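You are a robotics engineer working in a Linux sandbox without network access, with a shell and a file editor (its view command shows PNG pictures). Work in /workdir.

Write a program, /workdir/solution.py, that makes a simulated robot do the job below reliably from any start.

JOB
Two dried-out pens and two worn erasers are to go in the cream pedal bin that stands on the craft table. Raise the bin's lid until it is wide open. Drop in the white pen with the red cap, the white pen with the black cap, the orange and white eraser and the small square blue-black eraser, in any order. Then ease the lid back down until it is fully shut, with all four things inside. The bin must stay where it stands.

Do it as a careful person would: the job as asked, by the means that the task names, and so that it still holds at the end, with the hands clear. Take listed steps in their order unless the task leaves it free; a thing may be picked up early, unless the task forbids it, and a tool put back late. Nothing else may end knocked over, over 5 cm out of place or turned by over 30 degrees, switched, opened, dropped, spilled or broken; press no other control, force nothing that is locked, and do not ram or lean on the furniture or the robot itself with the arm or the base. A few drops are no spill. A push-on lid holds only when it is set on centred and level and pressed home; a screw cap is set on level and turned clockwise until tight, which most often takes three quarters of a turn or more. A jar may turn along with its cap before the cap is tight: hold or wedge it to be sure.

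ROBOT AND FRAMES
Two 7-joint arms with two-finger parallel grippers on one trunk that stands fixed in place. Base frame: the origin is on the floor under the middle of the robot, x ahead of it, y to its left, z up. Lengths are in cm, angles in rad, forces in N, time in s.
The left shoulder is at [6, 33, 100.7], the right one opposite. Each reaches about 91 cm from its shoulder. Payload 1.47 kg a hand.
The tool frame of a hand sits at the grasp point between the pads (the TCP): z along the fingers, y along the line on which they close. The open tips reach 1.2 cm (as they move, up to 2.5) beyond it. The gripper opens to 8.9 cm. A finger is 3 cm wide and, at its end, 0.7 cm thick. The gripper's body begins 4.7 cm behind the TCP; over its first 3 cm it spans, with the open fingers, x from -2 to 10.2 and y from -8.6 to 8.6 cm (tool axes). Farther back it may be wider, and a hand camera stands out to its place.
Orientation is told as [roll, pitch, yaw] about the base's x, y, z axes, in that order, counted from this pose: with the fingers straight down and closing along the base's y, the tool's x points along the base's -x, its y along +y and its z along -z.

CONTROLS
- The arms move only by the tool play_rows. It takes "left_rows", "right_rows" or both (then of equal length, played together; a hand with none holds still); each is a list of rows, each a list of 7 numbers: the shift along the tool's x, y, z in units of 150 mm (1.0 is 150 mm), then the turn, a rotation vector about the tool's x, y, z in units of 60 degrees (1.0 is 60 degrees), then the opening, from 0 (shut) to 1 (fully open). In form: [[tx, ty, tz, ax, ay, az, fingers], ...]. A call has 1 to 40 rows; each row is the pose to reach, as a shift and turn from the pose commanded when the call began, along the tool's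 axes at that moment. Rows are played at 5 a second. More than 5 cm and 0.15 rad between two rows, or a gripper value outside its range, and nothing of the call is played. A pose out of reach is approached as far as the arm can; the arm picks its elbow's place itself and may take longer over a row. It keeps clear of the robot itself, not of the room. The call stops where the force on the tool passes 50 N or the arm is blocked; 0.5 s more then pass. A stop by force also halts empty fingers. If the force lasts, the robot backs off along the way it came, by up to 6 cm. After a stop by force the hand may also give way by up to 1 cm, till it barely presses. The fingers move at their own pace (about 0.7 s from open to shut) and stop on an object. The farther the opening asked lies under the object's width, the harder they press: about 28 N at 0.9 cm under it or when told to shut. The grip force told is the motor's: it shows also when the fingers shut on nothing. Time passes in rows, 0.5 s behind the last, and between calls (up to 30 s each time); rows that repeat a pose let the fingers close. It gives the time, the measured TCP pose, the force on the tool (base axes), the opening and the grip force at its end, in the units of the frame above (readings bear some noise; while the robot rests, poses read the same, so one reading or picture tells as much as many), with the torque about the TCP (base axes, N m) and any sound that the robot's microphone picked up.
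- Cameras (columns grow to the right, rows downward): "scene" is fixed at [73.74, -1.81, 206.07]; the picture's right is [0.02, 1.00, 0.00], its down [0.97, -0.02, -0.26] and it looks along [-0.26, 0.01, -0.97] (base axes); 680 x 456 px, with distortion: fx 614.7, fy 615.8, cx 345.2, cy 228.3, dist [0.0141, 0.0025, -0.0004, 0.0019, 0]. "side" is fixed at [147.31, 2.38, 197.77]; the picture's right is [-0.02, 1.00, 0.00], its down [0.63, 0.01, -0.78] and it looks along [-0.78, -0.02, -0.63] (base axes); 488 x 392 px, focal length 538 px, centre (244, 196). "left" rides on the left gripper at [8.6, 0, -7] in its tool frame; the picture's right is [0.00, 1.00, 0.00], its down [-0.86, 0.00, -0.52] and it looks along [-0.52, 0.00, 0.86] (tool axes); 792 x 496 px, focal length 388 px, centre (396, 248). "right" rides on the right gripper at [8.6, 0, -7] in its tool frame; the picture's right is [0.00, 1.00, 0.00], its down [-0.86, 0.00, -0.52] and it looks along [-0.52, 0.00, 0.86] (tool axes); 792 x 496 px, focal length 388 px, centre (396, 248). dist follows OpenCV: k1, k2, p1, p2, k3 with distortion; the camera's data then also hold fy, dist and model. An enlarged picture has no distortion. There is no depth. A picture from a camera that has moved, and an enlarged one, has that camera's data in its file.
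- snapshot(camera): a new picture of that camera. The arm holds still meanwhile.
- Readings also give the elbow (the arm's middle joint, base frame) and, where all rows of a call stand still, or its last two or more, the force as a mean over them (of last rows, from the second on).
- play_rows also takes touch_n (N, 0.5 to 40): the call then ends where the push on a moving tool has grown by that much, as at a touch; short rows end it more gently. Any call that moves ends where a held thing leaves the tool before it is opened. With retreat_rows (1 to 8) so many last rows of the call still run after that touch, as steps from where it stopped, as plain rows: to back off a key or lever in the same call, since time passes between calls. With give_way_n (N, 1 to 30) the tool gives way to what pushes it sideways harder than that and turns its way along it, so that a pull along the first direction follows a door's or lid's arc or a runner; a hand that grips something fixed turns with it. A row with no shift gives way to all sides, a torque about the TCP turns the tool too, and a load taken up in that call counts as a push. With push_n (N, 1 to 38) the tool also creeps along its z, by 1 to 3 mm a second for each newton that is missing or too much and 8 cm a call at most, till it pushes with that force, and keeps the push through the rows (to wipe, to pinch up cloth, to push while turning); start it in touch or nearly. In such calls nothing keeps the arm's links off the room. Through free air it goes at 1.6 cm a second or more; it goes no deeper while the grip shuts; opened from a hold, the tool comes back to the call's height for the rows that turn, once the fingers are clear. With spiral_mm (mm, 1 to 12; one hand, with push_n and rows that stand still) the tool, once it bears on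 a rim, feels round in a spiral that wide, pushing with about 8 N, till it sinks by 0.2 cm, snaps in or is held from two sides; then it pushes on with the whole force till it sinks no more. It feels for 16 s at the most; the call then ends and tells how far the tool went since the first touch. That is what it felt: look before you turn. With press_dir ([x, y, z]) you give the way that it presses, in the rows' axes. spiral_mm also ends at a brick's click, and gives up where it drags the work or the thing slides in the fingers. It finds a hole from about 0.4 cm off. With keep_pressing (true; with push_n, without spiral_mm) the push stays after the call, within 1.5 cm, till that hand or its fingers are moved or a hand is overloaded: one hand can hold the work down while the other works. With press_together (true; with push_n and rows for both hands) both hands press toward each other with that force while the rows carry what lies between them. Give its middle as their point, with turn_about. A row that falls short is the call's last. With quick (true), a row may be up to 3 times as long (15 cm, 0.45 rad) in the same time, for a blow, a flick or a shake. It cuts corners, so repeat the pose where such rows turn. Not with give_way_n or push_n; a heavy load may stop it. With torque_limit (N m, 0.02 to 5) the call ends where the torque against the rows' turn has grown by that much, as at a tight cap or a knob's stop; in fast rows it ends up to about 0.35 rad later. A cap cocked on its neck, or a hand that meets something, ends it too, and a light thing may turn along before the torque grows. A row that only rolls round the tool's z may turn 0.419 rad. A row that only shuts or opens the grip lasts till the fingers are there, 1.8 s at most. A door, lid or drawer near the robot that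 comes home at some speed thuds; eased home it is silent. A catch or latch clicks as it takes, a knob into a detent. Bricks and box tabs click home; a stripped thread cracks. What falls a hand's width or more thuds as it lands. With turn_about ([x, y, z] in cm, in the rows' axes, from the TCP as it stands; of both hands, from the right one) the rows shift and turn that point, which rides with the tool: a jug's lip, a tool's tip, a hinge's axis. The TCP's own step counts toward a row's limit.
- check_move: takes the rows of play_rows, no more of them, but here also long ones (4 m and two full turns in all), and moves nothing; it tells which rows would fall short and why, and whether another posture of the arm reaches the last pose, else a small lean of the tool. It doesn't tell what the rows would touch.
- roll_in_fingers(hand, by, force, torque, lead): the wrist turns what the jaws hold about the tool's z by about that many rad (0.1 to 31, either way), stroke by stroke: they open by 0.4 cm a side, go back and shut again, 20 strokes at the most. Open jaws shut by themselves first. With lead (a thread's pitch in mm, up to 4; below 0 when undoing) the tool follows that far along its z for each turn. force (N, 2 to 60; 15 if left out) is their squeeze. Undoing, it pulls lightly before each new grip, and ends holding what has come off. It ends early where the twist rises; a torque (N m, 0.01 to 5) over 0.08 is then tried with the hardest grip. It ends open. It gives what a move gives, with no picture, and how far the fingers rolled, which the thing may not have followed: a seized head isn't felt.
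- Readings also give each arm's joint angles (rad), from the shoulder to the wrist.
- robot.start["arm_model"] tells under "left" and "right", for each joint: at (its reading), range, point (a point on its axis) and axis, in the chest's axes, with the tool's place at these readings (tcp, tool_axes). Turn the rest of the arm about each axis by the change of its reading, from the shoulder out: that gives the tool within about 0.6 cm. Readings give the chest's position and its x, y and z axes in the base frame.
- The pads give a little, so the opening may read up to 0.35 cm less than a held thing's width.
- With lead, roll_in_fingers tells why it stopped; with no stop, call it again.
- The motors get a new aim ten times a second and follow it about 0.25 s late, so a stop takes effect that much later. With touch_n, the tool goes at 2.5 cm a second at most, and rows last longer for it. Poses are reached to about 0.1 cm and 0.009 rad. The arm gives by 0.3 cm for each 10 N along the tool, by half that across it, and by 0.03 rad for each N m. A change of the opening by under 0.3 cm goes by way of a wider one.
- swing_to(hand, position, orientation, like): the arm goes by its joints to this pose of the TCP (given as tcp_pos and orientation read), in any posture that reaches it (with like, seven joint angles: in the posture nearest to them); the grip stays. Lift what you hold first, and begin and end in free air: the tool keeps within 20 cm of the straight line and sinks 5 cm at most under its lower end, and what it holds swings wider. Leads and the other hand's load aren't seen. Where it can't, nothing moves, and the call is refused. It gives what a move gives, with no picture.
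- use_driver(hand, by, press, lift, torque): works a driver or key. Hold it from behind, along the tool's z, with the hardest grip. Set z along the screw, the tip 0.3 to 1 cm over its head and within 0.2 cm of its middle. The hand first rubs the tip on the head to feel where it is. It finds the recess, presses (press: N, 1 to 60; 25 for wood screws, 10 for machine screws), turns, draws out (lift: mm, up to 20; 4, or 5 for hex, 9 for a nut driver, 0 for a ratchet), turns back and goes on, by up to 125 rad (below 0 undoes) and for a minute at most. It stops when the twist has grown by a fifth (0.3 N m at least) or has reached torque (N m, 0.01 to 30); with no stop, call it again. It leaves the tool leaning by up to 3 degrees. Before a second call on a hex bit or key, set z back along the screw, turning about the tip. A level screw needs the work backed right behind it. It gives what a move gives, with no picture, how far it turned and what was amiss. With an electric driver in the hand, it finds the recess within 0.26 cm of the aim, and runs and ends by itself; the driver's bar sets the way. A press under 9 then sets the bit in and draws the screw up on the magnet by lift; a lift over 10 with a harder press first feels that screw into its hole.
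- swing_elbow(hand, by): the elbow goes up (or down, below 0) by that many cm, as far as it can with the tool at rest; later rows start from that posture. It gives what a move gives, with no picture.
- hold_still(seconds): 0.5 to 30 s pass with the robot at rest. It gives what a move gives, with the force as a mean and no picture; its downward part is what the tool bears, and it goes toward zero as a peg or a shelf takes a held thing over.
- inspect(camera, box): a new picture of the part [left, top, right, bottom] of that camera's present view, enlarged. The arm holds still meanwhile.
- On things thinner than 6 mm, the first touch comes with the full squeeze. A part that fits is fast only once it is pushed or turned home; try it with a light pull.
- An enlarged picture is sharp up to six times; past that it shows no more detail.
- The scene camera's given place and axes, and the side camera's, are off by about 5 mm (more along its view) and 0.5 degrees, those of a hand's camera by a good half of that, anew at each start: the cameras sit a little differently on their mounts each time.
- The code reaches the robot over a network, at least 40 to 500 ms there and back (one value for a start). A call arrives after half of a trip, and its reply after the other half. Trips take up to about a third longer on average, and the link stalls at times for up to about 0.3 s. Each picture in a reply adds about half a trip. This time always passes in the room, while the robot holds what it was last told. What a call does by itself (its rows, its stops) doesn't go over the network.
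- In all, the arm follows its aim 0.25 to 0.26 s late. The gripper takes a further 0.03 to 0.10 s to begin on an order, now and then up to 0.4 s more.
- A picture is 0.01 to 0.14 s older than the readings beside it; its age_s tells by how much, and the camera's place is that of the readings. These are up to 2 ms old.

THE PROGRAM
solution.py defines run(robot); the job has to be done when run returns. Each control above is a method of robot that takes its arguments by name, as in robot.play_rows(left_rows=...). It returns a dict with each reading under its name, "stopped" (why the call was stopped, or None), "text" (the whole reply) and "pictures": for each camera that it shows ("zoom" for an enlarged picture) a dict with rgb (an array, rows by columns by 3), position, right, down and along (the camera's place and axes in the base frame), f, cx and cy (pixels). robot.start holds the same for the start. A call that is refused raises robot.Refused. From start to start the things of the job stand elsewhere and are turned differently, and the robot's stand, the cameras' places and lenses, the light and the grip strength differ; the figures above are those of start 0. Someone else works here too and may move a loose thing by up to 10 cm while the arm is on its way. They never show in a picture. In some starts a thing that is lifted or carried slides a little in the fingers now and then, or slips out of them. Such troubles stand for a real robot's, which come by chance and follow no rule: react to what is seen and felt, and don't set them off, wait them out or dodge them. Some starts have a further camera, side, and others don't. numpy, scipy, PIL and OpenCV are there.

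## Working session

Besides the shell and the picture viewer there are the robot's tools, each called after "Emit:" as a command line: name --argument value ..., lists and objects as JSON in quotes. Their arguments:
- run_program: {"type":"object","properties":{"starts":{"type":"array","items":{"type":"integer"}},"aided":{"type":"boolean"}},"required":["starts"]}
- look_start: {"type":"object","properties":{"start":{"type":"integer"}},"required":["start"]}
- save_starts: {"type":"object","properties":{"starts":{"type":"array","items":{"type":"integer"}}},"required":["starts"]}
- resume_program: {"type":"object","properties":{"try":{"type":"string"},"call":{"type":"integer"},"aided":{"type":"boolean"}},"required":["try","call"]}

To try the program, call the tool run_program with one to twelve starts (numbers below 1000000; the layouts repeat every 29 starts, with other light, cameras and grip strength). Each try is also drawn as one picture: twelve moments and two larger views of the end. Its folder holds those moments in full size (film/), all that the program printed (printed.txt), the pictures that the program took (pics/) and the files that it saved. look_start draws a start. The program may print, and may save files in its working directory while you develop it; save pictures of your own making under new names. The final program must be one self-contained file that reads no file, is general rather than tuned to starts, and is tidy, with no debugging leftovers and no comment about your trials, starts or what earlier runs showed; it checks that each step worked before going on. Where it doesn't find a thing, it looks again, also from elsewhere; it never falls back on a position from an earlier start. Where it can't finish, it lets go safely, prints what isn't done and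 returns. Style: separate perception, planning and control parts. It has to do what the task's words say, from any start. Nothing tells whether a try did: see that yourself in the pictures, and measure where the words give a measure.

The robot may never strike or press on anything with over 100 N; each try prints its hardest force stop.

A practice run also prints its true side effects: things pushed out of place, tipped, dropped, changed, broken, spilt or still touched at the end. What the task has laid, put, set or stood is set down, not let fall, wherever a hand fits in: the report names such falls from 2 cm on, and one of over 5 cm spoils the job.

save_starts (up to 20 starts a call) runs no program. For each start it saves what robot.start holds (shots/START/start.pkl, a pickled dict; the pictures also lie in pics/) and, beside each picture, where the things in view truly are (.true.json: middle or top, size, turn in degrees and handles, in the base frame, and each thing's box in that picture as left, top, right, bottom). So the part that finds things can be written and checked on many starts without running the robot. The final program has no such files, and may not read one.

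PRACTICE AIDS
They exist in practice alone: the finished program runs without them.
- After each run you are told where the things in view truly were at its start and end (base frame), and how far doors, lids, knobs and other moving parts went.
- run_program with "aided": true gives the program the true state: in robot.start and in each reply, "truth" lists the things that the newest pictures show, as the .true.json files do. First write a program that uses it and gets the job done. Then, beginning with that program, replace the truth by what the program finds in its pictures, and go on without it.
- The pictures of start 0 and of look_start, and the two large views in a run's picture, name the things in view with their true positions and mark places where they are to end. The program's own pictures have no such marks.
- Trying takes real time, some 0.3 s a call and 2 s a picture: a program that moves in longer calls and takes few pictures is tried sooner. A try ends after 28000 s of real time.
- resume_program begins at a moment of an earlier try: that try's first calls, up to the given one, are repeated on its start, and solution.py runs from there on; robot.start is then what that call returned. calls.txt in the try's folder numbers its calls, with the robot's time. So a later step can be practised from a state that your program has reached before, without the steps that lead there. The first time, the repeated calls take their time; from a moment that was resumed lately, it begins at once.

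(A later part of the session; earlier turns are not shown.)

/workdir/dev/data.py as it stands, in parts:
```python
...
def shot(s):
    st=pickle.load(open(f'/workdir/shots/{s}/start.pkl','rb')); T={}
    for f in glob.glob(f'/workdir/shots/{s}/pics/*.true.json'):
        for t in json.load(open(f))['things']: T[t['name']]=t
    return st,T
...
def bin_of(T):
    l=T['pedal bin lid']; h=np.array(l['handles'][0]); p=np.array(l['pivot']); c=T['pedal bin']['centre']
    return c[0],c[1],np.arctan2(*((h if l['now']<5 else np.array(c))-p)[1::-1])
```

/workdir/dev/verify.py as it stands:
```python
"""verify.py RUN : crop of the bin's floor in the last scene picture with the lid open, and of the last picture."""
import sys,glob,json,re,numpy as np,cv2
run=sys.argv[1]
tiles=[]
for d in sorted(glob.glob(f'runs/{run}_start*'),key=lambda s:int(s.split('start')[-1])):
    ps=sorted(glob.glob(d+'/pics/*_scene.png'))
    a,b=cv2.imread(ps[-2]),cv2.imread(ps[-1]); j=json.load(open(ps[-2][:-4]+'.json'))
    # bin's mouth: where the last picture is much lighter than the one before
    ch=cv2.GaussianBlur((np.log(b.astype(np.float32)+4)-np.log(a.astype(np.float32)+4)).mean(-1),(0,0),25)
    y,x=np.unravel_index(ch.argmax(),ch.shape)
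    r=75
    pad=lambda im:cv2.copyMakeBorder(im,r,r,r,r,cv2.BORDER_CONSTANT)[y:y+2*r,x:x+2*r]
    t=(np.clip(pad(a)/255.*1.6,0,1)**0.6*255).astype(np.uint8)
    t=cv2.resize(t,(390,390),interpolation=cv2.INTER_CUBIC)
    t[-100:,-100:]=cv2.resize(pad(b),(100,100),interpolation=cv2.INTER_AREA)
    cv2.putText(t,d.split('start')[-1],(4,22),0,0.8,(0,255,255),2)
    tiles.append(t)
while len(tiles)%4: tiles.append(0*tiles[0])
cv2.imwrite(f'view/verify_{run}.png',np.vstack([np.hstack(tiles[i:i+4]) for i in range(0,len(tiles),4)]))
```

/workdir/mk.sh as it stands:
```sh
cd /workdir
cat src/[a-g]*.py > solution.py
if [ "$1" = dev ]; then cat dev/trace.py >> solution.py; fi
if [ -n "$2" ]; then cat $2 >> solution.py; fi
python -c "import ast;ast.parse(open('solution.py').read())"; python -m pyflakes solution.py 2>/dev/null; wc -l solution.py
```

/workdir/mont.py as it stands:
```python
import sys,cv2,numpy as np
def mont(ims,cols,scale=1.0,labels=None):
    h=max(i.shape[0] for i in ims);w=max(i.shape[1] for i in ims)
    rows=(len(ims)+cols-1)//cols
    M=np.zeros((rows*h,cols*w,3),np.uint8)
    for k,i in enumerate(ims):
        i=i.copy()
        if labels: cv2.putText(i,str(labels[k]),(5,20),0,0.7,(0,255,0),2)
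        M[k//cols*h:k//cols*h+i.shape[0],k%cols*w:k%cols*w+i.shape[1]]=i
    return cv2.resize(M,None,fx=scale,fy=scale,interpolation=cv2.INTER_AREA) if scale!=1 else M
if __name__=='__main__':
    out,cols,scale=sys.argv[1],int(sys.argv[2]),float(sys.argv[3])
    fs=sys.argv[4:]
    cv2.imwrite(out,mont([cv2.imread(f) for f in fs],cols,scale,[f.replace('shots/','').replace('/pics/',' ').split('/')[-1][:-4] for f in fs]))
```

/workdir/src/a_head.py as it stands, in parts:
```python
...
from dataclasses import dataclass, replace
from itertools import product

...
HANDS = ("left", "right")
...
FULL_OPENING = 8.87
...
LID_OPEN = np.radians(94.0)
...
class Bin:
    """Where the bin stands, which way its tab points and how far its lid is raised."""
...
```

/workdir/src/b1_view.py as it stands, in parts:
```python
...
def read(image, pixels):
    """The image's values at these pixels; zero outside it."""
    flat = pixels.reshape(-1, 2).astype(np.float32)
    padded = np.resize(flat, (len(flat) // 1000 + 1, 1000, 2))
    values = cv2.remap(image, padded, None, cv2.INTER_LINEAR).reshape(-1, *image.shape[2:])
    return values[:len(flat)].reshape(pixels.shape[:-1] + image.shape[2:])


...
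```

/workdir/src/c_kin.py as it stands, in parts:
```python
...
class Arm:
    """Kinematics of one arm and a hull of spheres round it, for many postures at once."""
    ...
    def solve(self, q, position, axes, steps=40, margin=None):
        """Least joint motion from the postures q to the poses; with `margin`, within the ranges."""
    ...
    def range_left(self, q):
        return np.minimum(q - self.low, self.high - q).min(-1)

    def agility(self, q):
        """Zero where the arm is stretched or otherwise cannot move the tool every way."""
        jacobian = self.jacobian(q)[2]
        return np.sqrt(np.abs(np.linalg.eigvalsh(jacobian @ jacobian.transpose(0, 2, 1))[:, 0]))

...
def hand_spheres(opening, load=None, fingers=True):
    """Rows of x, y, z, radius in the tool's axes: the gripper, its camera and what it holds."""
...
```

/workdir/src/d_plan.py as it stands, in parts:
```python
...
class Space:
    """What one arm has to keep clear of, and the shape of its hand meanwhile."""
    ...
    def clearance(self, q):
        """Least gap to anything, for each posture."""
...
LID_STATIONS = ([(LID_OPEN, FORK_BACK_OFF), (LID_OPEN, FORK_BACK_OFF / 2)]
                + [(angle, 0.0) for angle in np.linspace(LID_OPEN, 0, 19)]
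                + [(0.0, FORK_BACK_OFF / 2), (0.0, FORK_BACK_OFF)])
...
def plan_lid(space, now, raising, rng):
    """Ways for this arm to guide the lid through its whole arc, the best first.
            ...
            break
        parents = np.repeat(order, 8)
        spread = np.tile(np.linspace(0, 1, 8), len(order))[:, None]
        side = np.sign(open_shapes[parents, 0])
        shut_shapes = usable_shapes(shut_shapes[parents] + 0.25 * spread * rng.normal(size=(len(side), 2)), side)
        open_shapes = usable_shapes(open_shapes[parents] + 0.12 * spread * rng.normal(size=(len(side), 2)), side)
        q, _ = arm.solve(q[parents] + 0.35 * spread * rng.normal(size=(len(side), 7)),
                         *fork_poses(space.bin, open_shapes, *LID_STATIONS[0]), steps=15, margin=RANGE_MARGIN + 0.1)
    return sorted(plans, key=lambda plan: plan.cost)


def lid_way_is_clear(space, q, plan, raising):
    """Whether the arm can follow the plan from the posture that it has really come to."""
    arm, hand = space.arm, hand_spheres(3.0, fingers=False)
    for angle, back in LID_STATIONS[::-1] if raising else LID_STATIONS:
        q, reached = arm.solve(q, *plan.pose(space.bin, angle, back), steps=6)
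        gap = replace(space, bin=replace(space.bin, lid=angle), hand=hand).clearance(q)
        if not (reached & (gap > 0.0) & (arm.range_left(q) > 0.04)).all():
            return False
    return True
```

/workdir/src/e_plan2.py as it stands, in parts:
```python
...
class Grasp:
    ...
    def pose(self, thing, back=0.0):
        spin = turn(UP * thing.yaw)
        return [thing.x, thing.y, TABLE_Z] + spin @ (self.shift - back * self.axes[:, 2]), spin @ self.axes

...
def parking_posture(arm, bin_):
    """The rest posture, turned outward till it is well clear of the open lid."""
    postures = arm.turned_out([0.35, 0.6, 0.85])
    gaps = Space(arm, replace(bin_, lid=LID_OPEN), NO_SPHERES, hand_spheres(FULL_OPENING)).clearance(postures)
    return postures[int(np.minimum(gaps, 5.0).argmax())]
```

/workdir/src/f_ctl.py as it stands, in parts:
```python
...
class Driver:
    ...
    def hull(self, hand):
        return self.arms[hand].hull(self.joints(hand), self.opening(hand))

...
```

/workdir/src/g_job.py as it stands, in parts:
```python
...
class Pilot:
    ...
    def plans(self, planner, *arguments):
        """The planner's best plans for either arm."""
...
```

Emit:
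resume_program --try "065_start219" --call 17

```text
start 219: the program ran to its end; ended at 42 s after 0 calls; force stops 0; side effects: none; picture: runs/068_start219/film.png
truly, at the start (base frame, cm): pedal bin lid middle [64.9, -5.0, 112.3], turned to -0.0 degrees (shut 0.0, open 94.0); eraser middle [46.6, 8.8, 76.6], turned 153.0 degrees; pedal bin middle [65.0, -5.0, 93.2], turned -90.0 degrees; navy eraser block middle [45.0, -13.6, 76.6], turned -72.0 degrees; black fine liner middle [47.1, -24.7, 76.6], turned 0.0 degrees; red fine liner middle [46.0, 26.4, 76.6], turned 0.0 degrees
truly, at the end (base frame, cm): pedal bin lid middle [64.9, -5.0, 112.3], turned to -0.0 degrees (shut 0.0, open 94.0); eraser middle [46.6, 8.8, 76.6], turned 153.0 degrees; pedal bin middle [65.0, -5.0, 93.2], turned -90.0 degrees; navy eraser block middle [45.0, -13.6, 76.6], turned -72.0 degrees; black fine liner middle [47.1, -24.7, 76.6], turned 0.0 degrees; red fine liner middle [46.0, 26.4, 76.6], turned 0.0 degrees; pedal middle [50.0, -5.0, 79.9], turned to -0.0 degrees (shut 0.0, open 6.0); black fine liner cap middle [47.2, -19.3, 76.6], turned 0.0 degrees
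truly, parts that move: pedal bin lid turns from 0 (shut) to 94 (open) degrees: -0 at the start, -0 to -0 on the way, -0 at the end; pedal turns from 0 (shut) to 6 (open) degrees: -0 at the start, -0 to -0 on the way, -0 at the end
{'stopped': None, 'left_joint angles': [1.223, -0.918, -0.571, 1.684, -0.564, 2.211, -2.3], 'right_tcp_pos': [43.85, -14.04, 110.87], 'right_orientation': [1.599, -0.002, -0.653], 'right_contact_force': [-0.5, -0.4, -0.2], 'right_mean force': [-0.24, 0.2, 0.0], 'right_torque': [-0.01, 0.02, 0.01], 'right_gripper_width': 3.11, 'right_grasp_force': 0.1, 'right_joint angles': [1.358, -0.595, -1.374, 2.824, -1.045, -0.88, -1.534], 'right_elbow': [7.74, -49.01, 125.4], "right joints allow a turn about the tool's z of": [6.283, -1.745]}
t: 41.9
left_tcp_pos: [31.09, 42.27, 122.97]
left_orientation: [0.002, 0.002, 0.351]
left_contact_force: [0.3, -0.2, -0.2]
left_mean force: [-0.19, -0.09, 0.11]
left_torque: [-0.01, -0.03, -0.02]
left_gripper_width: 8.86
left_grasp_force: 0.1
left_joint angles: [1.223, -0.918, -0.571, 1.684, -0.564,
```

```bash
cd /workdir/dev; cat > t_way.py <<'E'
from lib import *
st=shot(16)[0]; arms={h:Arm(st,h) for h in HANDS}; arm=arms['right']
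B=Bin(65.13,-4.85,np.radians(180.7)); q=np.array([1.358, -0.595, -1.374, 2.824, -1.045, -0.88, -1.534])
print(arm.low,arm.high,arm.range_left(q),arm.agility(q[None]))
other=arms['left'].hull(parking_posture(arms['left'],B),FULL_OPENING)
sp=Space(arm,B,other,hand_spheres(3.1))
def way(q,plan,steps=6):
    W=[]
    for angle,back in LID_STATIONS[::-1]:
        q,ok=arm.solve(q,*plan.pose(B,angle,back),steps=steps)
        W.append((replace(sp,bin=replace(B,lid=angle),hand=hand_spheres(3.0,fingers=False)).clearance(q)[0],arm.range_left(q)[0],ok[0],arm.agility(q)[0]))
    return np.array(W)
for seed in range(8):
    P=plan_lid(sp,q,True,np.random.default_rng(seed))[:2]
    for p in P:
        W=way(p.posture,p); W2=way(q,p)
        print(seed,round(p.cost,1),p.shut_shape.round(2),p.open_shape.round(2),p.posture.round(2),'own',W.min(0).round(2),'from q',W2.min(0).round(2))
E
OMP_NUM_THREADS=1 python t_way.py
```

```text
[-3.05433 -2.02458 -3.05433 -0.05236 -3.05433 -1.65806 -3.05433] [3.05433 2.05949 3.05433 3.15905 3.05433 3.10669 3.05433] 0.3350500000000003 [0.08181322]
0 6.8 [0.96 0.02] [1.76 0.57] [ 1.41 -0.77 -1.45  2.77 -1.19 -0.71 -1.51] own [0.9  0.23 1.   0.06] from q [ 0.71 -0.14  0.    0.02]
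0 6.8 [ 0.97 -0.02] [1.79 0.57] [ 1.38 -0.79 -1.41  2.73 -1.29 -0.63 -1.4 ] own [0.83 0.23 1.   0.04] from q [ 0.49 -0.16  0.    0.01]
1 6.7 [ 0.96 -0.02] [1.77 0.57] [ 1.34 -0.66 -1.39  2.74 -1.24 -0.75 -1.38] own [ 0.48 -0.16  0.    0.01] from q [ 0.48 -0.16  0.    0.01]
1 6.9 [0.97 0.07] [1.78 0.55] [ 1.51 -0.76 -1.56  2.77 -1.17 -0.81 -1.59] own [0.87 0.21 1.   0.04] from q [ 0.55 -0.18  0.    0.02]
2 6.8 [0.95 0.  ] [1.79 0.57] [ 1.36 -0.66 -1.41  2.76 -1.19 -0.79 -1.44] own [ 0.59 -0.14  0.    0.02] from q [ 0.59 -0.14  0.    0.02]
2 6.8 [0.95 0.  ] [1.79 0.57] [ 1.36 -0.66 -1.41  2.76 -1.19 -0.79 -1.44] own [ 0.59 -0.14  0.    0.02] from q [ 0.59 -0.14  0.    0.02]
3 6.8 [ 0.92 -0.02] [1.78 0.57] [ 1.29 -0.67 -1.3   2.8  -1.11 -0.74 -1.47] own [0.85 0.23 1.   0.06] from q [ 0.48 -0.16  0.    0.01]
3 6.8 [ 0.92 -0.02] [1.78 0.57] [ 1.29 -0.67 -1.3   2.8  -1.11 -0.74 -1.47] own [0.85 0.23 1.   0.06] from q [ 0.48 -0.16  0.    0.01]
4 6.8 [0.9  0.02] [1.78 0.57] [ 1.35 -0.6  -1.36  2.83 -1.03 -0.87 -1.54] own [0.85 0.23 1.   0.04] from q [ 1.21 -0.12  0.    0.03]
4 6.8 [0.94 0.01] [1.78 0.57] [ 1.37 -0.67 -1.4   2.78 -1.15 -0.79 -1.48] own [0.85 0.23 1.   0.05] from q [ 0.62 -0.14  0.    0.02]
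5 6.8 [0.99 0.08] [1.77 0.56] [ 1.53 -0.78 -1.59  2.76 -1.2  -0.81 -1.58] own [0.33 0.21 1.   0.03] from q [ 0.31 -0.19  0.    0.03]
5 6.8 [0.92 0.03] [1.75 0.57] [ 1.38 -0.58 -1.4   2.81 -1.07 -0.9  -1.51] own [ 1.31 -0.13  0.    0.03] from q [ 1.3  -0.13  0.    0.03]
6 6.7 [0.92 0.03] [1.78 0.57] [ 1.37 -0.59 -1.39  2.82 -1.06 -0.89 -1.52] own [ 1.3  -0.11  0.    0.03] from q [ 1.31 -0.11  0.    0.03]
6 6.7 [0.92 0.03] [1.78 0.57] [ 1.37 -0.59 -1.39  2.82 -1.06 -0.89 -1.52] own [ 1.3  -0.11  0.    0.03] from q [ 1.31 -0.11  0.    0.03]
7 6.8 [0.93 0.04] [1.75 0.54] [ 1.42 -0.64 -1.45  2.81 -1.09 -0.87 -1.55] own [1.01 0.2  1.   0.03] from q [ 0.53 -0.15  0.    0.02]
7 6.8 [ 0.9  -0.01] [1.76 0.56] [ 1.26 -0.57 -1.27  2.82 -1.05 -0.85 -1.46] own [ 0.42 -0.16  0.    0.01] from q [ 0.42 -0.16  0.    0.01]
```

```bash
cd /workdir; python - <<'E'
p='src/d_plan.py'; s=open(p).read()
s=s.replace('''    return sorted(plans, key=lambda plan: plan.cost)


def lid_way_is_clear''','''    plans.sort(key=lambda plan: plan.cost)
    strays = 0.06 * rng.normal(size=(12, 7))     # the arm comes only near to a posture
    sound = (plan for plan in plans[:80] if lid_way_is_clear(space, plan.posture + strays, plan, raising))
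    return list(islice(sound, 3)) or plans


def lid_way_is_clear''')
s=s.replace('''"""Whether the arm can follow the plan from the posture that it has really come to."""''','''"""Whether the arm can follow the plan from the posture, or each of the postures, that it may have come to."""''')
open(p,'w').write(s)
p='src/a_head.py'; s=open(p).read(); s=s.replace('from itertools import product','from itertools import islice, product'); open(p,'w').write(s)
E
cd dev; cat > t_way2.py <<'E'
from lib import *
import time
st=shot(16)[0]; arms={h:Arm(st,h) for h in HANDS}
R=np.random.default_rng(5); cases=[Bin(65.13,-4.85,np.radians(180.7))]*4+[Bin(*bin_of(shot(s)[1])) for s in (17,3,5,22,26,19)]
cases+=[Bin(R.uniform(53,68),R.uniform(-30,12),np.radians(180+R.uniform(-18,18))) for _ in range(16)]
cases+=[Bin(R.uniform(44,68),R.uniform(-25,12),np.radians(R.choice([0,90,270])+R.uniform(-18,18))) for _ in range(10)]
res=[];t0=time.time()
for n,B in enumerate(cases):
  row=[]
  for raising in (True,False):
    b=replace(B,lid=0.0 if raising else LID_OPEN); P=[]; rng=np.random.default_rng(n)
    for h in HANDS:
        o=arms[HANDS[1-HANDS.index(h)]]; sp=Space(arms[h],b,o.hull(parking_posture(o,b),FULL_OPENING),hand_spheres(FULL_OPENING))
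        P+=[(p,sp) for p in plan_lid(sp,parking_posture(arms[h],b),raising,rng)[:3]]
    P.sort(key=lambda p:p[0].cost)
    if not P: row+=[np.nan,0]; continue
    p,sp=P[0]; r2=np.random.default_rng(99)
    row+=[p.cost,np.mean([lid_way_is_clear(sp,p.posture+0.05*r2.normal(size=7),p,raising) for _ in range(12)])]
  res.append(row)
  if max(row[0],row[2])>3 or min(row[1],row[3])<1 or np.isnan(row).any(): print(n,round(B.x),round(B.y),round(np.degrees(B.yaw)),np.round(row,2))
print(np.nanmean(res,0).round(3),'s/case',(time.time()-t0)/len(cases))
E
export OMP_NUM_THREADS=1; (SRC=/workdir/dev/old/src_v12 python t_way2.py > /tmp/a.txt & python t_way2.py > /tmp/b.txt; wait); paste /tmp/a.txt /tmp/b.txt | column -t -s$'\t'
```

```text
bash: column: command not found
```

```bash
echo before; cat /tmp/a.txt; echo after; cat /tmp/b.txt
```

```text
before
0 65 -5 181 [7.38 1.   7.12 1.  ]
1 65 -5 181 [7.55 0.33 7.21 1.  ]
2 65 -5 181 [7.41 1.   7.11 1.  ]
3 65 -5 181 [7.55 1.   7.11 1.  ]
4 60 -30 180 [4.28 1.   3.72 1.  ]
8 67 -1 3 [4.32 1.   4.06 1.  ]
10 65 4 181 [7.01 1.   6.72 1.  ]
11 57 -28 176 [3.08 1.   2.46 1.  ]
13 68 -3 170 [7.39 1.   7.33 1.  ]
15 66 -14 180 [5.87 1.   5.34 1.  ]
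16 63 -27 182 [6.33 1.   5.78 1.  ]
17 57 7 164 [1.44 0.67 1.5  1.  ]
18 63 7 170 [4.33 1.   4.6  1.  ]
19 66 7 163 [3.28 1.   3.49 1.  ]
20 64 -30 180 [6.79 1.   6.12 1.  ]
23 63 -11 191 [7.37 1.   6.68 1.  ]
[3.341 0.972 3.031 1.   ] s/case 6.95855798986223
after
0 65 -5 181 [7.42 1.   7.18 1.  ]
1 65 -5 181 [7.47 1.   7.21 1.  ]
2 65 -5 181 [7.44 1.   7.2  1.  ]
3 65 -5 181 [7.48 1.   7.12 1.  ]
4 60 -30 180 [4.28 1.   3.72 1.  ]
8 67 -1 3 [4.32 1.   4.06 1.  ]
10 65 4 181 [7.03 1.   6.72 1.  ]
11 57 -28 176 [3.11 1.   2.5  1.  ]
13 68 -3 170 [7.41 1.   7.31 1.  ]
15 66 -14 180 [5.88 1.   5.12 1.  ]
16 63 -27 182 [6.33 1.   5.78 1.  ]
18 63 7 170 [4.   1.   3.56 1.  ]
19 66 7 163 [3.18 1.   3.67 1.  ]
20 64 -30 180 [6.79 1.   6.12 1.  ]
23 63 -11 191 [7.37 1.   6.81 1.  ]
[3.327 1.    2.996 1.   ] s/case 7.1894528600904675
```

```bash
cd /workdir; sh mk.sh; cp solution.py dev/old/solution_v13.py; rm -rf dev/old/src_v13; cp -r src dev/old/src_v13; awk 'length>120{print FILENAME": "FNR}' solution.py; grep -n -i "open(\|pickle\|truth\|start [0-9]\|trial\|debug\|TODO" solution.py; grep -n "print(" solution.py; diff dev/old/solution_v11.py solution.py; python - <<'E'
import ast,re
s=open('/workdir/solution.py').read(); t=ast.parse(s)
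names=[n.name for n in ast.walk(t) if isinstance(n,(ast.FunctionDef,ast.ClassDef))]+[x.id for n in t.body if isinstance(n,ast.Assign) for tg in n.targets for x in ast.walk(tg) if isinstance(x,ast.Name)]
print('unused:',[n for n in set(names) if len(re.findall(r'\b'+n+r'\b',s))<2])
E
```

```text
2057 solution.py
1845:                print("Not done gently: a thud was heard while the lid was moved.")
1929:            print(f"The {kind.name} fell over the bin and shows nowhere on the table; it is taken to be inside.")
2019:            print(f"The {thing.kind.name} has slipped out of the fingers.")
2051:        print(f"Stopped with empty hands: {trouble}.")
2053:        print(f"Not done: the {kind.name} is not in the bin.")
2055:        print("Not done: the lid has not been shut on the things.")
2057:        print("Done: all four things are in the bin and its lid is shut.")
7c7
< from itertools import product
---
> from itertools import islice, product
354c354,356
<     """For each frame: how well the sides and the end of a dark plate fit the picture."""
---
>     """For each frame: how well the sides and the end of a dark plate fit the picture.
> 
>     A still darker thing behind the plate doesn't count against it."""
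363c365
<     return (seen_edge_fit(view, slopes, points, along, outward) * shown).mean(1)
---
>     return (np.maximum(0, seen_edge_fit(view, slopes, points, along, outward)) * shown).mean(1)
405c407
<     """The bin by all these pictures, the near ones counting most; and by how much its turn beats any other."""
---
>     """The bin by all these pictures, the near ones counting most; and how well each of YAWS fits them."""
415,416c417,426
<     lead = fit.max() - fit[np.abs(offsets) > 0.4].max()
<     return Bin(*np.average(places, 0, weights), best + np.average(offsets, weights=peak), bin_.lid), lead
---
>     return Bin(*np.average(places, 0, weights), best + np.average(offsets, weights=peak), bin_.lid), fit
> 
> 
> def yaws_near(yaw):
>     return np.abs(wrapped(YAWS - yaw)) < 0.4
> 
> 
> def yaw_lead(fit):
>     """By how much the best of YAWS beats any other."""
>     return fit.max() - fit[~yaws_near(YAWS[fit.argmax()])].max()
1287c1297,1300
<     return sorted(plans, key=lambda plan: plan.cost)
---
>     plans.sort(key=lambda plan: plan.cost)
>     strays = 0.06 * rng.normal(size=(12, 7))     # the arm comes only near to a posture
>     sound = (plan for plan in plans[:80] if lid_way_is_clear(space, plan.posture + strays, plan, raising))
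>     return list(islice(sound, 3)) or plans
1291c1304
<     """Whether the arm can follow the plan from the posture that it has really come to."""
---
>     """Whether the arm can follow the plan from the posture, or each of the postures, that it may have come to."""
1800,1805c1813,1819
<         """Adds close looks to these views till they leave no doubt where the tab is."""
<         pilot, views, looked_toward, lead = self.pilot, list(views), [], 0.0
<         for side in (-0.8, 0.8, 0.0, -1.6, 1.6, np.pi):
<             bin_ = pilot.bin
<             target = bin_.hinge + (bin_.axes @ [6.0, 0.0, 8.0] if bin_.lid else bin_.axes @ [21.0, 0.0, 5.0])
<             view = pilot.look_at(target, 38.0 if bin_.lid else 28.0, bin_.yaw + side)
---
>         """Adds close looks to these views till they leave no doubt where the tab is.
> 
>         It looks twice where the tab most likely is, and while doubt remains at the next likely side of the bin."""
>         pilot, views, sought, looks = self.pilot, list(views), self.pilot.bin, np.zeros(len(YAWS))
>         for side in (-0.8, 0.8) * 5:
>             target = sought.hinge + sought.axes @ ([6.0, 0.0, 8.0] if sought.lid else [21.0, 0.0, 5.0])
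>             view = pilot.look_at(target, 38.0 if sought.lid else 28.0, sought.yaw + side)
1808,1810c1822,1824
<                 looked_toward.append(bin_.yaw)
<                 pilot.bin, lead = measure_bin(views, bin_)
<             if lead > 0.8 and (np.abs(wrapped(np.array(looked_toward) - pilot.bin.yaw)) < 0.3).sum() >= 2:
---
>                 looks += yaws_near(sought.yaw)
>             pilot.bin, fit = measure_bin(views, pilot.bin)
>             if yaw_lead(fit) > 0.7 and looks[fit.argmax()] >= 2:
1812c1826,1827
<         if lead < 0.2:
---
>             sought = replace(pilot.bin, yaw=YAWS[np.where(looks < 2, fit, -np.inf).argmax()])
>         if yaw_lead(fit) < 0.2:
1818c1833
<         pilot.bin = measure_bin(views, spot_bin(views, pilot.bin.lid) or pilot.bin)[0]
---
>         pilot.bin = replace(spot_bin(views, pilot.bin.lid) or pilot.bin, yaw=pilot.bin.yaw)
unused: []
```

Emit:
run_program --starts '[320,321,322,323,324,325,326,327,328,329,330,331]'

```text
start 320: the program ran to its end; ended at 456 s after 163 calls; force stops 0; side effects: none; picture: runs/069_start320/film.png
truly, at the start (base frame, cm): pedal bin lid middle [58.9, -10.8, 112.3], turned to -0.0 degrees (shut 0.0, open 94.0); eraser middle [45.5, 26.2, 76.6], turned 66.0 degrees; pedal bin middle [58.8, -10.8, 93.2], turned 87.0 degrees; navy eraser block middle [36.6, -27.6, 76.6], turned 168.0 degrees; black fine liner middle [42.1, -39.7, 76.6], turned 0.0 degrees; red fine liner middle [41.0, 11.4, 76.6], turned 0.0 degrees
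truly, at the end (base frame, cm): pedal bin lid middle [58.9, -10.8, 112.3], turned to -0.0 degrees (shut 0.0, open 94.0); eraser middle [58.9, -16.3, 79.0], turned 89.0 degrees; pedal bin middle [58.8, -10.8, 93.2], turned 87.0 degrees; navy eraser block middle [59.3, -11.3, 79.6], turned 126.0 degrees; black fine liner middle [58.2, -2.1, 79.0], turned 91.0 degrees; red fine liner middle [63.1, -18.3, 79.0], turned -54.0 degrees
truly, parts that move: pedal bin lid turns from 0 (shut) to 94 (open) degrees: -0 at the start, -0 to 94 on the way, -0 at the end; pedal turns from 0 (shut) to 6 (open) degrees: -0 at the start, -0 to -0 on the way, -0 at the end; heat tool switch slides from 0 (shut) to 8 (open) mm: 0 at the start, 0 to 0 on the way, 0 at the end; stamping platform lid turns from 0 (shut) to 115 (open) degrees: -0.2 at the start, -0.2 to -0.2 on the way, -0.2 at the end
Done: all four things are in the bin and its lid is shut.

start 321: the program ran to its end; ended at 435 s after 150 calls; force stops 0; side effects: none; picture: runs/069_start321/film.png
truly, at the start (base frame, cm): pedal bin lid middle [57.8, 1.2, 112.3], turned to -0.0 degrees (shut 0.0, open 94.0); eraser middle [59.1, 32.6, 76.6], turned 172.0 degrees; pedal bin middle [57.7, 1.2, 93.2], turned 88.0 degrees; navy eraser block middle [54.7, -32.6, 76.6], turned 27.0 degrees; black fine liner middle [47.1, -24.7, 76.6], turned 0.0 degrees; red fine liner middle [46.0, 26.4, 76.6], turned 0.0 degrees
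truly, at the end (base frame, cm): pedal bin lid middle [57.8, 1.2, 112.3], turned to -0.0 degrees (shut 0.0, open 94.0); eraser middle [63.4, -1.3, 79.5], turned -135.0 degrees; pedal bin middle [57.7, 1.2, 93.2], turned 88.0 degrees; navy eraser block middle [58.7, 1.3, 79.0], turned 98.0 degrees; black fine liner middle [51.4, 3.5, 79.1], turned -8.0 degrees; red fine liner middle [66.4, 0.8, 79.0], turned -180.0 degrees
truly, parts that move: pedal bin lid turns from 0 (shut) to 94 (open) degrees: -0 at the start, -0 to 94 on the way, -0 at the end; pedal turns from 0 (shut) to 6 (open) degrees: -0 at the start, -0 to -0 on the way, -0 at the end; heat tool switch slides from 0 (shut) to 8 (open) mm: 0 at the start, 0 to 0 on the way, 0 at the end; stamp cleaner pump slides from 0 (shut) to 6 (open) mm: -0 at the start, -0 to -0 on the way, -0 at the end; stamping platform lid turns from 0 (shut) to 115 (open) degrees: -0.2 at the start, -0.2 to -0.2 on the way, -0.2 at the end
Done: all four things are in the bin and its lid is shut.

start 322: the program ran to its end; ended at 349 s after 134 calls; force stops 0; side effects: none; picture: runs/069_start322/film.png
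truly, at the start (base frame, cm): pedal bin lid middle [53.7, 4.9, 112.3], turned to -0.0 degrees (shut 0.0, open 94.0); eraser middle [44.4, 42.0, 76.6], turned 177.0 degrees; pedal bin middle [53.8, 4.9, 93.2], turned -85.0 degrees; navy eraser block middle [45.9, -31.1, 76.6], turned 143.0 degrees; black fine liner middle [37.1, -19.7, 76.6], turned 0.0 degrees; red fine liner middle [36.0, 31.4, 76.6], turned 0.0 degrees
truly, at the end (base frame, cm): pedal bin lid middle [53.7, 4.9, 112.3], turned to -0.0 degrees (shut 0.0, open 94.0); eraser middle [51.1, 4.2, 79.0], turned 152.0 degrees; pedal bin middle [53.8, 4.9, 93.2], turned -85.0 degrees; navy eraser block middle [52.4, 5.5, 80.1], turned 99.0 degrees; black fine liner middle [56.7, 5.7, 79.9], turned -27.0 degrees; red fine liner middle [54.8, 5.0, 79.0], turned -133.0 degrees
truly, parts that move: pedal bin lid turns from 0 (shut) to 94 (open) degrees: -0 at the start, -0 to 94 on the way, -0 at the end; pedal turns from 0 (shut) to 6 (open) degrees: -0 at the start, -0 to -0 on the way, -0 at the end; heat tool switch slides from 0 (shut) to 8 (open) mm: 0 at the start, 0 to 0 on the way, 0 at the end; stamping platform lid turns from 0 (shut) to 115 (open) degrees: -0.2 at the start, -0.2 to -0.2 on the way, -0.2 at the end
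Done: all four things are in the bin and its lid is shut.

start 323: the program ran to its end; ended at 404 s after 130 calls; force stops 0; side effects: none; picture: runs/069_start323/film.png
truly, at the start (base frame, cm): pedal bin lid middle [51.1, -0.5, 112.3], turned to -0.0 degrees (shut 0.0, open 94.0); eraser middle [41.4, 34.3, 76.6], turned 127.0 degrees; pedal bin middle [51.1, -0.4, 93.2], turned 0.0 degrees; navy eraser block middle [42.6, -19.9, 76.6], turned -39.0 degrees; black fine liner middle [32.1, -24.7, 76.6], turned 0.0 degrees; red fine liner middle [31.0, 26.4, 76.6], turned 0.0 degrees
truly, at the end (base frame, cm): pedal bin lid middle [51.1, -0.5, 112.3], turned to -0.0 degrees (shut 0.0, open 94.0); eraser middle [56.2, 1.2, 79.0], turned 27.0 degrees; pedal bin middle [51.1, -0.4, 93.2], turned 0.0 degrees; navy eraser block middle [56.1, 0.3, 80.1], turned 72.0 degrees; black fine liner middle [52.5, 3.1, 79.0], turned 163.0 degrees
truly, parts that move: pedal bin lid turns from 0 (shut) to 94 (open) degrees: -0 at the start, -0 to 94 on the way, -0 at the end; pedal turns from 0 (shut) to 6 (open) degrees: -0 at the start, -0 to -0 on the way, -0 at the end; stamping platform lid turns from 0 (shut) to 115 (open) degrees: -0.2 at the start, -0.2 to -0.2 on the way, -0.2 at the end; stamp cleaner pump slides from 0 (shut) to 6 (open) mm: -0 at the start, -0 to -0 on the way, -0 at the end; heat tool switch slides from 0 (shut) to 8 (open) mm: 0 at the start, 0 to 0 on the way, 0 at the end
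Done: all four things are in the bin and its lid is shut.

start 324: the program ran to its end; ended at 353 s after 131 calls; force stops 0; side effects: none; picture: runs/069_start324/film.png
truly, at the start (base frame, cm): pedal bin lid middle [53.2, -11.2, 112.3], turned to -0.0 degrees (shut 0.0, open 94.0); eraser middle [44.9, 31.3, 76.6], turned -4.0 degrees; pedal bin middle [53.3, -11.2, 93.2], turned -83.0 degrees; navy eraser block middle [56.4, -34.4, 76.6], turned 66.0 degrees; black fine liner middle [37.1, -24.7, 76.6], turned 0.0 degrees; red fine liner middle [36.0, 26.4, 76.6], turned 0.0 degrees
truly, at the end (base frame, cm): pedal bin lid middle [53.2, -11.2, 112.3], turned to -0.0 degrees (shut 0.0, open 94.0); eraser middle [54.5, -15.0, 79.5], turned 158.0 degrees; pedal bin middle [53.3, -11.2, 93.2], turned -83.0 degrees; navy eraser block middle [51.9, -10.9, 79.0], turned 106.0 degrees; black fine liner middle [47.3, -13.5, 79.7], turned 170.0 degrees
truly, parts that move: pedal bin lid turns from 0 (shut) to 94 (open) degrees: -0 at the start, -0 to 94 on the way, -0 at the end; pedal turns from 0 (shut) to 6 (open) degrees: -0 at the start, -0 to -0 on the way, -0 at the end; heat tool switch slides from 0 (shut) to 8 (open) mm: 0 at the start, 0 to 0 on the way, 0 at the end; stamp cleaner pump slides from 0 (shut) to 6 (open) mm: -0 at the start, -0 to -0 on the way, -0 at the end; stamping platform lid turns from 0 (shut) to 115 (open) degrees: -0.2 at the start, -0.2 to -0.2 on the way, -0.2 at the end; seal press lever turns from 24 (shut) to 0 (open) degrees: 24 at the start, 24 to 24 on the way, 24 at the end
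Done: all four things are in the bin and its lid is shut.

start 325: the program ran to its end; ended at 439 s after 158 calls; force stops 0; side effects: none; picture: runs/069_start325/film.png
truly, at the start (base frame, cm): pedal bin lid middle [50.8, -4.8, 112.3], turned to -0.0 degrees (shut 0.0, open 94.0); eraser middle [32.0, -0.7, 76.6], turned 151.0 degrees; pedal bin middle [50.8, -4.7, 93.2], turned 9.0 degrees; navy eraser block middle [42.8, -28.7, 76.6], turned -174.0 degrees; black fine liner middle [37.1, -29.7, 76.6], turned 0.0 degrees; red fine liner middle [36.0, 21.4, 76.6], turned 0.0 degrees
truly, at the end (base frame, cm): pedal bin lid middle [50.8, -4.8, 112.3], turned to -0.0 degrees (shut 0.0, open 94.0); eraser middle [46.8, -2.6, 79.0], turned -115.0 degrees; pedal bin middle [50.8, -4.7, 93.2], turned 9.0 degrees; navy eraser block middle [49.7, -5.3, 79.0], turned -148.0 degrees; black fine liner middle [57.3, -9.7, 79.0], turned 136.0 degrees; red fine liner middle [53.0, -7.0, 79.0], turned 156.0 degrees
truly, parts that move: pedal bin lid turns from 0 (shut) to 94 (open) degrees: -0 at the start, -0 to 94 on the way, -0 at the end; pedal turns from 0 (shut) to 6 (open) degrees: -0 at the start, -0 to -0 on the way, -0 at the end; stamping platform lid turns from 0 (shut) to 115 (open) degrees: -0.2 at the start, -0.2 to -0.2 on the way, -0.2 at the end; heat tool switch slides from 0 (shut) to 8 (open) mm: 0 at the start, 0 to 0 on the way, 0 at the end; stamp cleaner pump slides from 0 (shut) to 6 (open) mm: -0 at the start, -0 to -0 on the way, -0 at the end
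Done: all four things are in the bin and its lid is shut.

start 326: the program ran to its end; ended at 518 s after 175 calls; force stops 0; side effects: none; picture: runs/069_start326/film.png
truly, at the start (base frame, cm): pedal bin lid middle [56.5, -1.4, 112.3], turned to -0.0 degrees (shut 0.0, open 94.0); eraser middle [48.1, 24.5, 76.6], turned -116.0 degrees; pedal bin middle [56.4, -1.4, 93.2], turned 87.0 degrees; navy eraser block middle [53.9, -36.1, 76.6], turned 130.0 degrees; black fine liner middle [37.1, -24.7, 76.6], turned 0.0 degrees; red fine liner middle [36.0, 26.4, 76.6], turned 0.0 degrees
truly, at the end (base frame, cm): pedal bin lid middle [56.5, -1.4, 112.3], turned to -0.0 degrees (shut 0.0, open 94.0); eraser middle [54.5, -5.6, 79.0], turned -81.0 degrees; pedal bin middle [56.4, -1.4, 93.2], turned 87.0 degrees; navy eraser block middle [57.1, -0.2, 79.0], turned 69.0 degrees; black fine liner middle [52.0, -0.1, 79.0], turned 6.0 degrees; red fine liner middle [58.3, -6.4, 79.0], turned 159.0 degrees
truly, parts that move: pedal bin lid turns from 0 (shut) to 94 (open) degrees: -0 at the start, -0 to 94 on the way, -0 at the end; pedal turns from 0 (shut) to 6 (open) degrees: -0 at the start, -0 to -0 on the way, -0 at the end; stamping platform lid turns from 0 (shut) to 115 (open) degrees: -0.2 at the start, -0.2 to -0.2 on the way, -0.2 at the end; stamp cleaner pump slides from 0 (shut) to 6 (open) mm: -0 at the start, -0 to -0 on the way, -0 at the end; seal press lever turns from 24 (shut) to 0 (open) degrees: 24 at the start, 24 to 24 on the way, 24 at the end; tag punch lever turns from 24 (shut) to 0 (open) degrees: 24 at the start, 24 to 24 on the way, 24 at the end
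Done: all four things are in the bin and its lid is shut.

start 327: the program ran to its end; ended at 437 s after 170 calls; force stops 0; side effects: none; picture: runs/069_start327/film.png
truly, at the start (base frame, cm): pedal bin lid middle [56.9, -6.1, 112.3], turned to -0.0 degrees (shut 0.0, open 94.0); eraser middle [43.8, 36.0, 76.6], turned 78.0 degrees; pedal bin middle [56.8, -6.1, 93.2], turned 103.0 degrees; navy eraser block middle [60.3, -41.4, 76.6], turned 173.0 degrees; black fine liner middle [42.1, -29.7, 76.6], turned 0.0 degrees; red fine liner middle [41.0, 21.4, 76.6], turned 0.0 degrees
truly, at the end (base frame, cm): pedal bin lid middle [56.9, -6.1, 112.3], turned to -0.0 degrees (shut 0.0, open 94.0); eraser middle [57.2, -6.4, 79.0], turned -95.0 degrees; pedal bin middle [56.8, -6.1, 93.2], turned 103.0 degrees; navy eraser block middle [59.0, -5.4, 80.1], turned -165.0 degrees; black fine liner middle [51.7, -8.8, 79.0], turned 34.0 degrees; red fine liner middle [60.5, -6.7, 79.0], turned -167.0 degrees
truly, parts that move: pedal bin lid turns from 0 (shut) to 94 (open) degrees: -0 at the start, -0 to 94 on the way, -0 at the end; pedal turns from 0 (shut) to 6 (open) degrees: -0 at the start, -0 to -0 on the way, -0 at the end; heat tool switch slides from 0 (shut) to 8 (open) mm: 0 at the start, 0 to 0 on the way, 0 at the end; stamp cleaner pump slides from 0 (shut) to 6 (open) mm: -0 at the start, -0 to -0 on the way, -0 at the end; stamping platform lid turns from 0 (shut) to 115 (open) degrees: -0.2 at the start, -0.2 to -0.2 on the way, -0.2 at the end; seal press lever turns from 24 (shut) to 0 (open) degrees: 24 at the start, 24 to 24 on the way, 24 at the end; tag punch lever turns from 24 (shut) to 0 (open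) degrees: 24 at the start, 24 to 24 on the way, 24 at the end
Done: all four things are in the bin and its lid is shut.

start 328: the program ran to its end; ended at 467 s after 145 calls; force stops 0; side effects: none; picture: runs/069_start328/film.png
truly, at the start (base frame, cm): pedal bin lid middle [51.8, -11.7, 112.3], turned to -0.0 degrees (shut 0.0, open 94.0); eraser middle [37.4, 33.4, 76.6], turned 83.0 degrees; pedal bin middle [51.8, -11.6, 93.2], turned -1.0 degrees; navy eraser block middle [38.5, -32.4, 76.6], turned 81.0 degrees; black fine liner middle [32.1, -24.7, 76.6], turned 0.0 degrees; red fine liner middle [31.0, 26.4, 76.6], turned 0.0 degrees
truly, at the end (base frame, cm): pedal bin lid middle [51.8, -11.7, 112.3], turned to -0.0 degrees (shut 0.0, open 94.0); eraser middle [56.4, -18.2, 79.0], turned -17.0 degrees; pedal bin middle [51.8, -11.6, 93.2], turned -1.0 degrees; navy eraser block middle [51.9, -12.3, 79.0], turned 134.0 degrees; black fine liner middle [50.5, -2.8, 79.0], turned 101.0 degrees
truly, parts that move: pedal bin lid turns from 0 (shut) to 94 (open) degrees: -0 at the start, -0 to 94 on the way, -0 at the end; pedal turns from 0 (shut) to 6 (open) degrees: -0 at the start, -0 to -0 on the way, -0 at the end; heat tool switch slides from 0 (shut) to 8 (open) mm: 0 at the start, 0 to 0 on the way, 0 at the end; stamping platform lid turns from 0 (shut) to 115 (open) degrees: -0.2 at the start, -0.2 to -0.2 on the way, -0.2 at the end
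Done: all four things are in the bin and its lid is shut.

start 329: the program ran to its end; ended at 390 s after 147 calls; force stops 0; side effects: none; picture: runs/069_start329/film.png
truly, at the start (base frame, cm): pedal bin lid middle [49.8, -10.3, 112.3], turned to -0.0 degrees (shut 0.0, open 94.0); eraser middle [43.4, 10.4, 76.6], turned -7.0 degrees; pedal bin middle [49.8, -10.4, 93.2], turned -165.0 degrees; navy eraser block middle [28.5, -36.4, 76.6], turned -156.0 degrees; black fine liner middle [32.1, -24.7, 76.6], turned 0.0 degrees; red fine liner middle [31.0, 26.4, 76.6], turned 0.0 degrees
truly, at the end (base frame, cm): pedal bin lid middle [49.8, -10.3, 112.3], turned to -0.0 degrees (shut 0.0, open 94.0); eraser middle [52.0, -7.7, 79.6], turned -120.0 degrees; pedal bin middle [49.8, -10.4, 93.2], turned -165.0 degrees; navy eraser block middle [50.8, -8.6, 81.2], turned -156.0 degrees; black fine liner middle [51.8, -10.6, 79.0], turned -131.0 degrees; red fine liner middle [48.5, -14.2, 79.0], turned -109.0 degrees
truly, parts that move: pedal bin lid turns from 0 (shut) to 94 (open) degrees: -0 at the start, -0 to 94 on the way, -0 at the end; pedal turns from 0 (shut) to 6 (open) degrees: -0 at the start, -0 to -0 on the way, -0 at the end; heat tool switch slides from 0 (shut) to 8 (open) mm: 0 at the start, 0 to 0 on the way, 0 at the end; stamp cleaner pump slides from 0 (shut) to 6 (open) mm: -0 at the start, -0 to -0 on the way, -0 at the end
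Done: all four things are in the bin and its lid is shut.

start 330: the program ran to its end; ended at 378 s after 118 calls; force stops 0; side effects: none; picture: runs/069_start330/film.png
truly, at the start (base frame, cm): pedal bin lid middle [55.8, -14.5, 112.3], turned to -0.0 degrees (shut 0.0, open 94.0); eraser middle [46.2, 7.7, 76.6], turned 75.0 degrees; pedal bin middle [55.8, -14.4, 93.2], turned 9.0 degrees; navy eraser block middle [46.5, -45.1, 76.6], turned -165.0 degrees; black fine liner middle [37.1, -29.7, 76.6], turned 0.0 degrees; red fine liner middle [36.0, 21.4, 76.6], turned 0.0 degrees
truly, at the end (base frame, cm): pedal bin lid middle [55.8, -14.5, 112.3], turned to -0.0 degrees (shut 0.0, open 94.0); eraser middle [53.2, -12.1, 79.0], turned 46.0 degrees; pedal bin middle [55.8, -14.4, 93.2], turned 9.0 degrees; navy eraser block middle [56.1, -15.4, 79.0], turned 150.0 degrees; black fine liner middle [62.0, -18.0, 79.0], turned -51.0 degrees; red fine liner middle [53.1, -22.3, 79.0], turned -109.0 degrees
truly, parts that move: pedal bin lid turns from 0 (shut) to 94 (open) degrees: -0 at the start, -0 to 94 on the way, -0 at the end; pedal turns from 0 (shut) to 6 (open) degrees: -0 at the start, -0 to -0 on the way, -0 at the end; stamp cleaner pump slides from 0 (shut) to 6 (open) mm: -0 at the start, -0 to -0 on the way, -0 at the end; heat tool switch slides from 0 (shut) to 8 (open) mm: 0 at the start, 0 to 0 on the way, 0 at the end; stamping platform lid turns from 0 (shut) to 115 (open) degrees: -0.2 at the start, -0.2 to -0.2 on the way, -0.2 at the end
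Done: all four things are in the bin and its lid is shut.

start 331: the program ran to its end; ended at 403 s after 120 calls; force stops 0; side effects: none; picture: runs/069_start331/film.png
truly, at the start (base frame, cm): pedal bin lid middle [54.4, -2.1, 112.3], turned to -0.0 degrees (shut 0.0, open 94.0); eraser middle [46.6, 25.5, 76.6], turned -134.0 degrees; pedal bin middle [54.4, -2.0, 93.2], turned -12.0 degrees; navy eraser block middle [43.1, -38.1, 76.6], turned 33.0 degrees; black fine liner middle [37.1, -29.7, 76.6], turned 0.0 degrees; red fine liner middle [36.0, 21.4, 76.6], turned 0.0 degrees
truly, at the end (base frame, cm): pedal bin lid middle [54.4, -2.1, 112.3], turned to -0.0 degrees (shut 0.0, open 94.0); eraser middle [47.7, -3.6, 79.0], turned -87.0 degrees; pedal bin middle [54.4, -2.0, 93.2], turned -12.0 degrees; navy eraser block middle [55.3, -2.2, 79.0], turned 114.0 degrees; black fine liner middle [52.6, 3.1, 79.0], turned -85.0 degrees; red fine liner middle [57.8, -6.0, 79.0], turned -34.0 degrees
truly, parts that move: pedal bin lid turns from 0 (shut) to 94 (open) degrees: -0 at the start, -0 to 94 on the way, -0 at the end; pedal turns from 0 (shut) to 6 (open) degrees: -0 at the start, -0 to -0 on the way, -0 at the end; stamp cleaner pump slides from 0 (shut) to 6 (open) mm: -0 at the start, -0 to -0 on the way, -0 at the end; stamping platform lid turns from 0 (shut) to 115 (open) degrees: -0.2 at the start, -0.2 to -0.2 on the way, -0.2 at the end
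Done: all four things are in the bin and its lid is shut.
```

```bash
cd /workdir && cmp solution.py dev/old/solution_v13.py && echo same && python dev/verify.py 069 && ls view | tail -5
```

```text
same
verify_063.png
verify_064.png
verify_065.png
verify_069.png
y179.png
```

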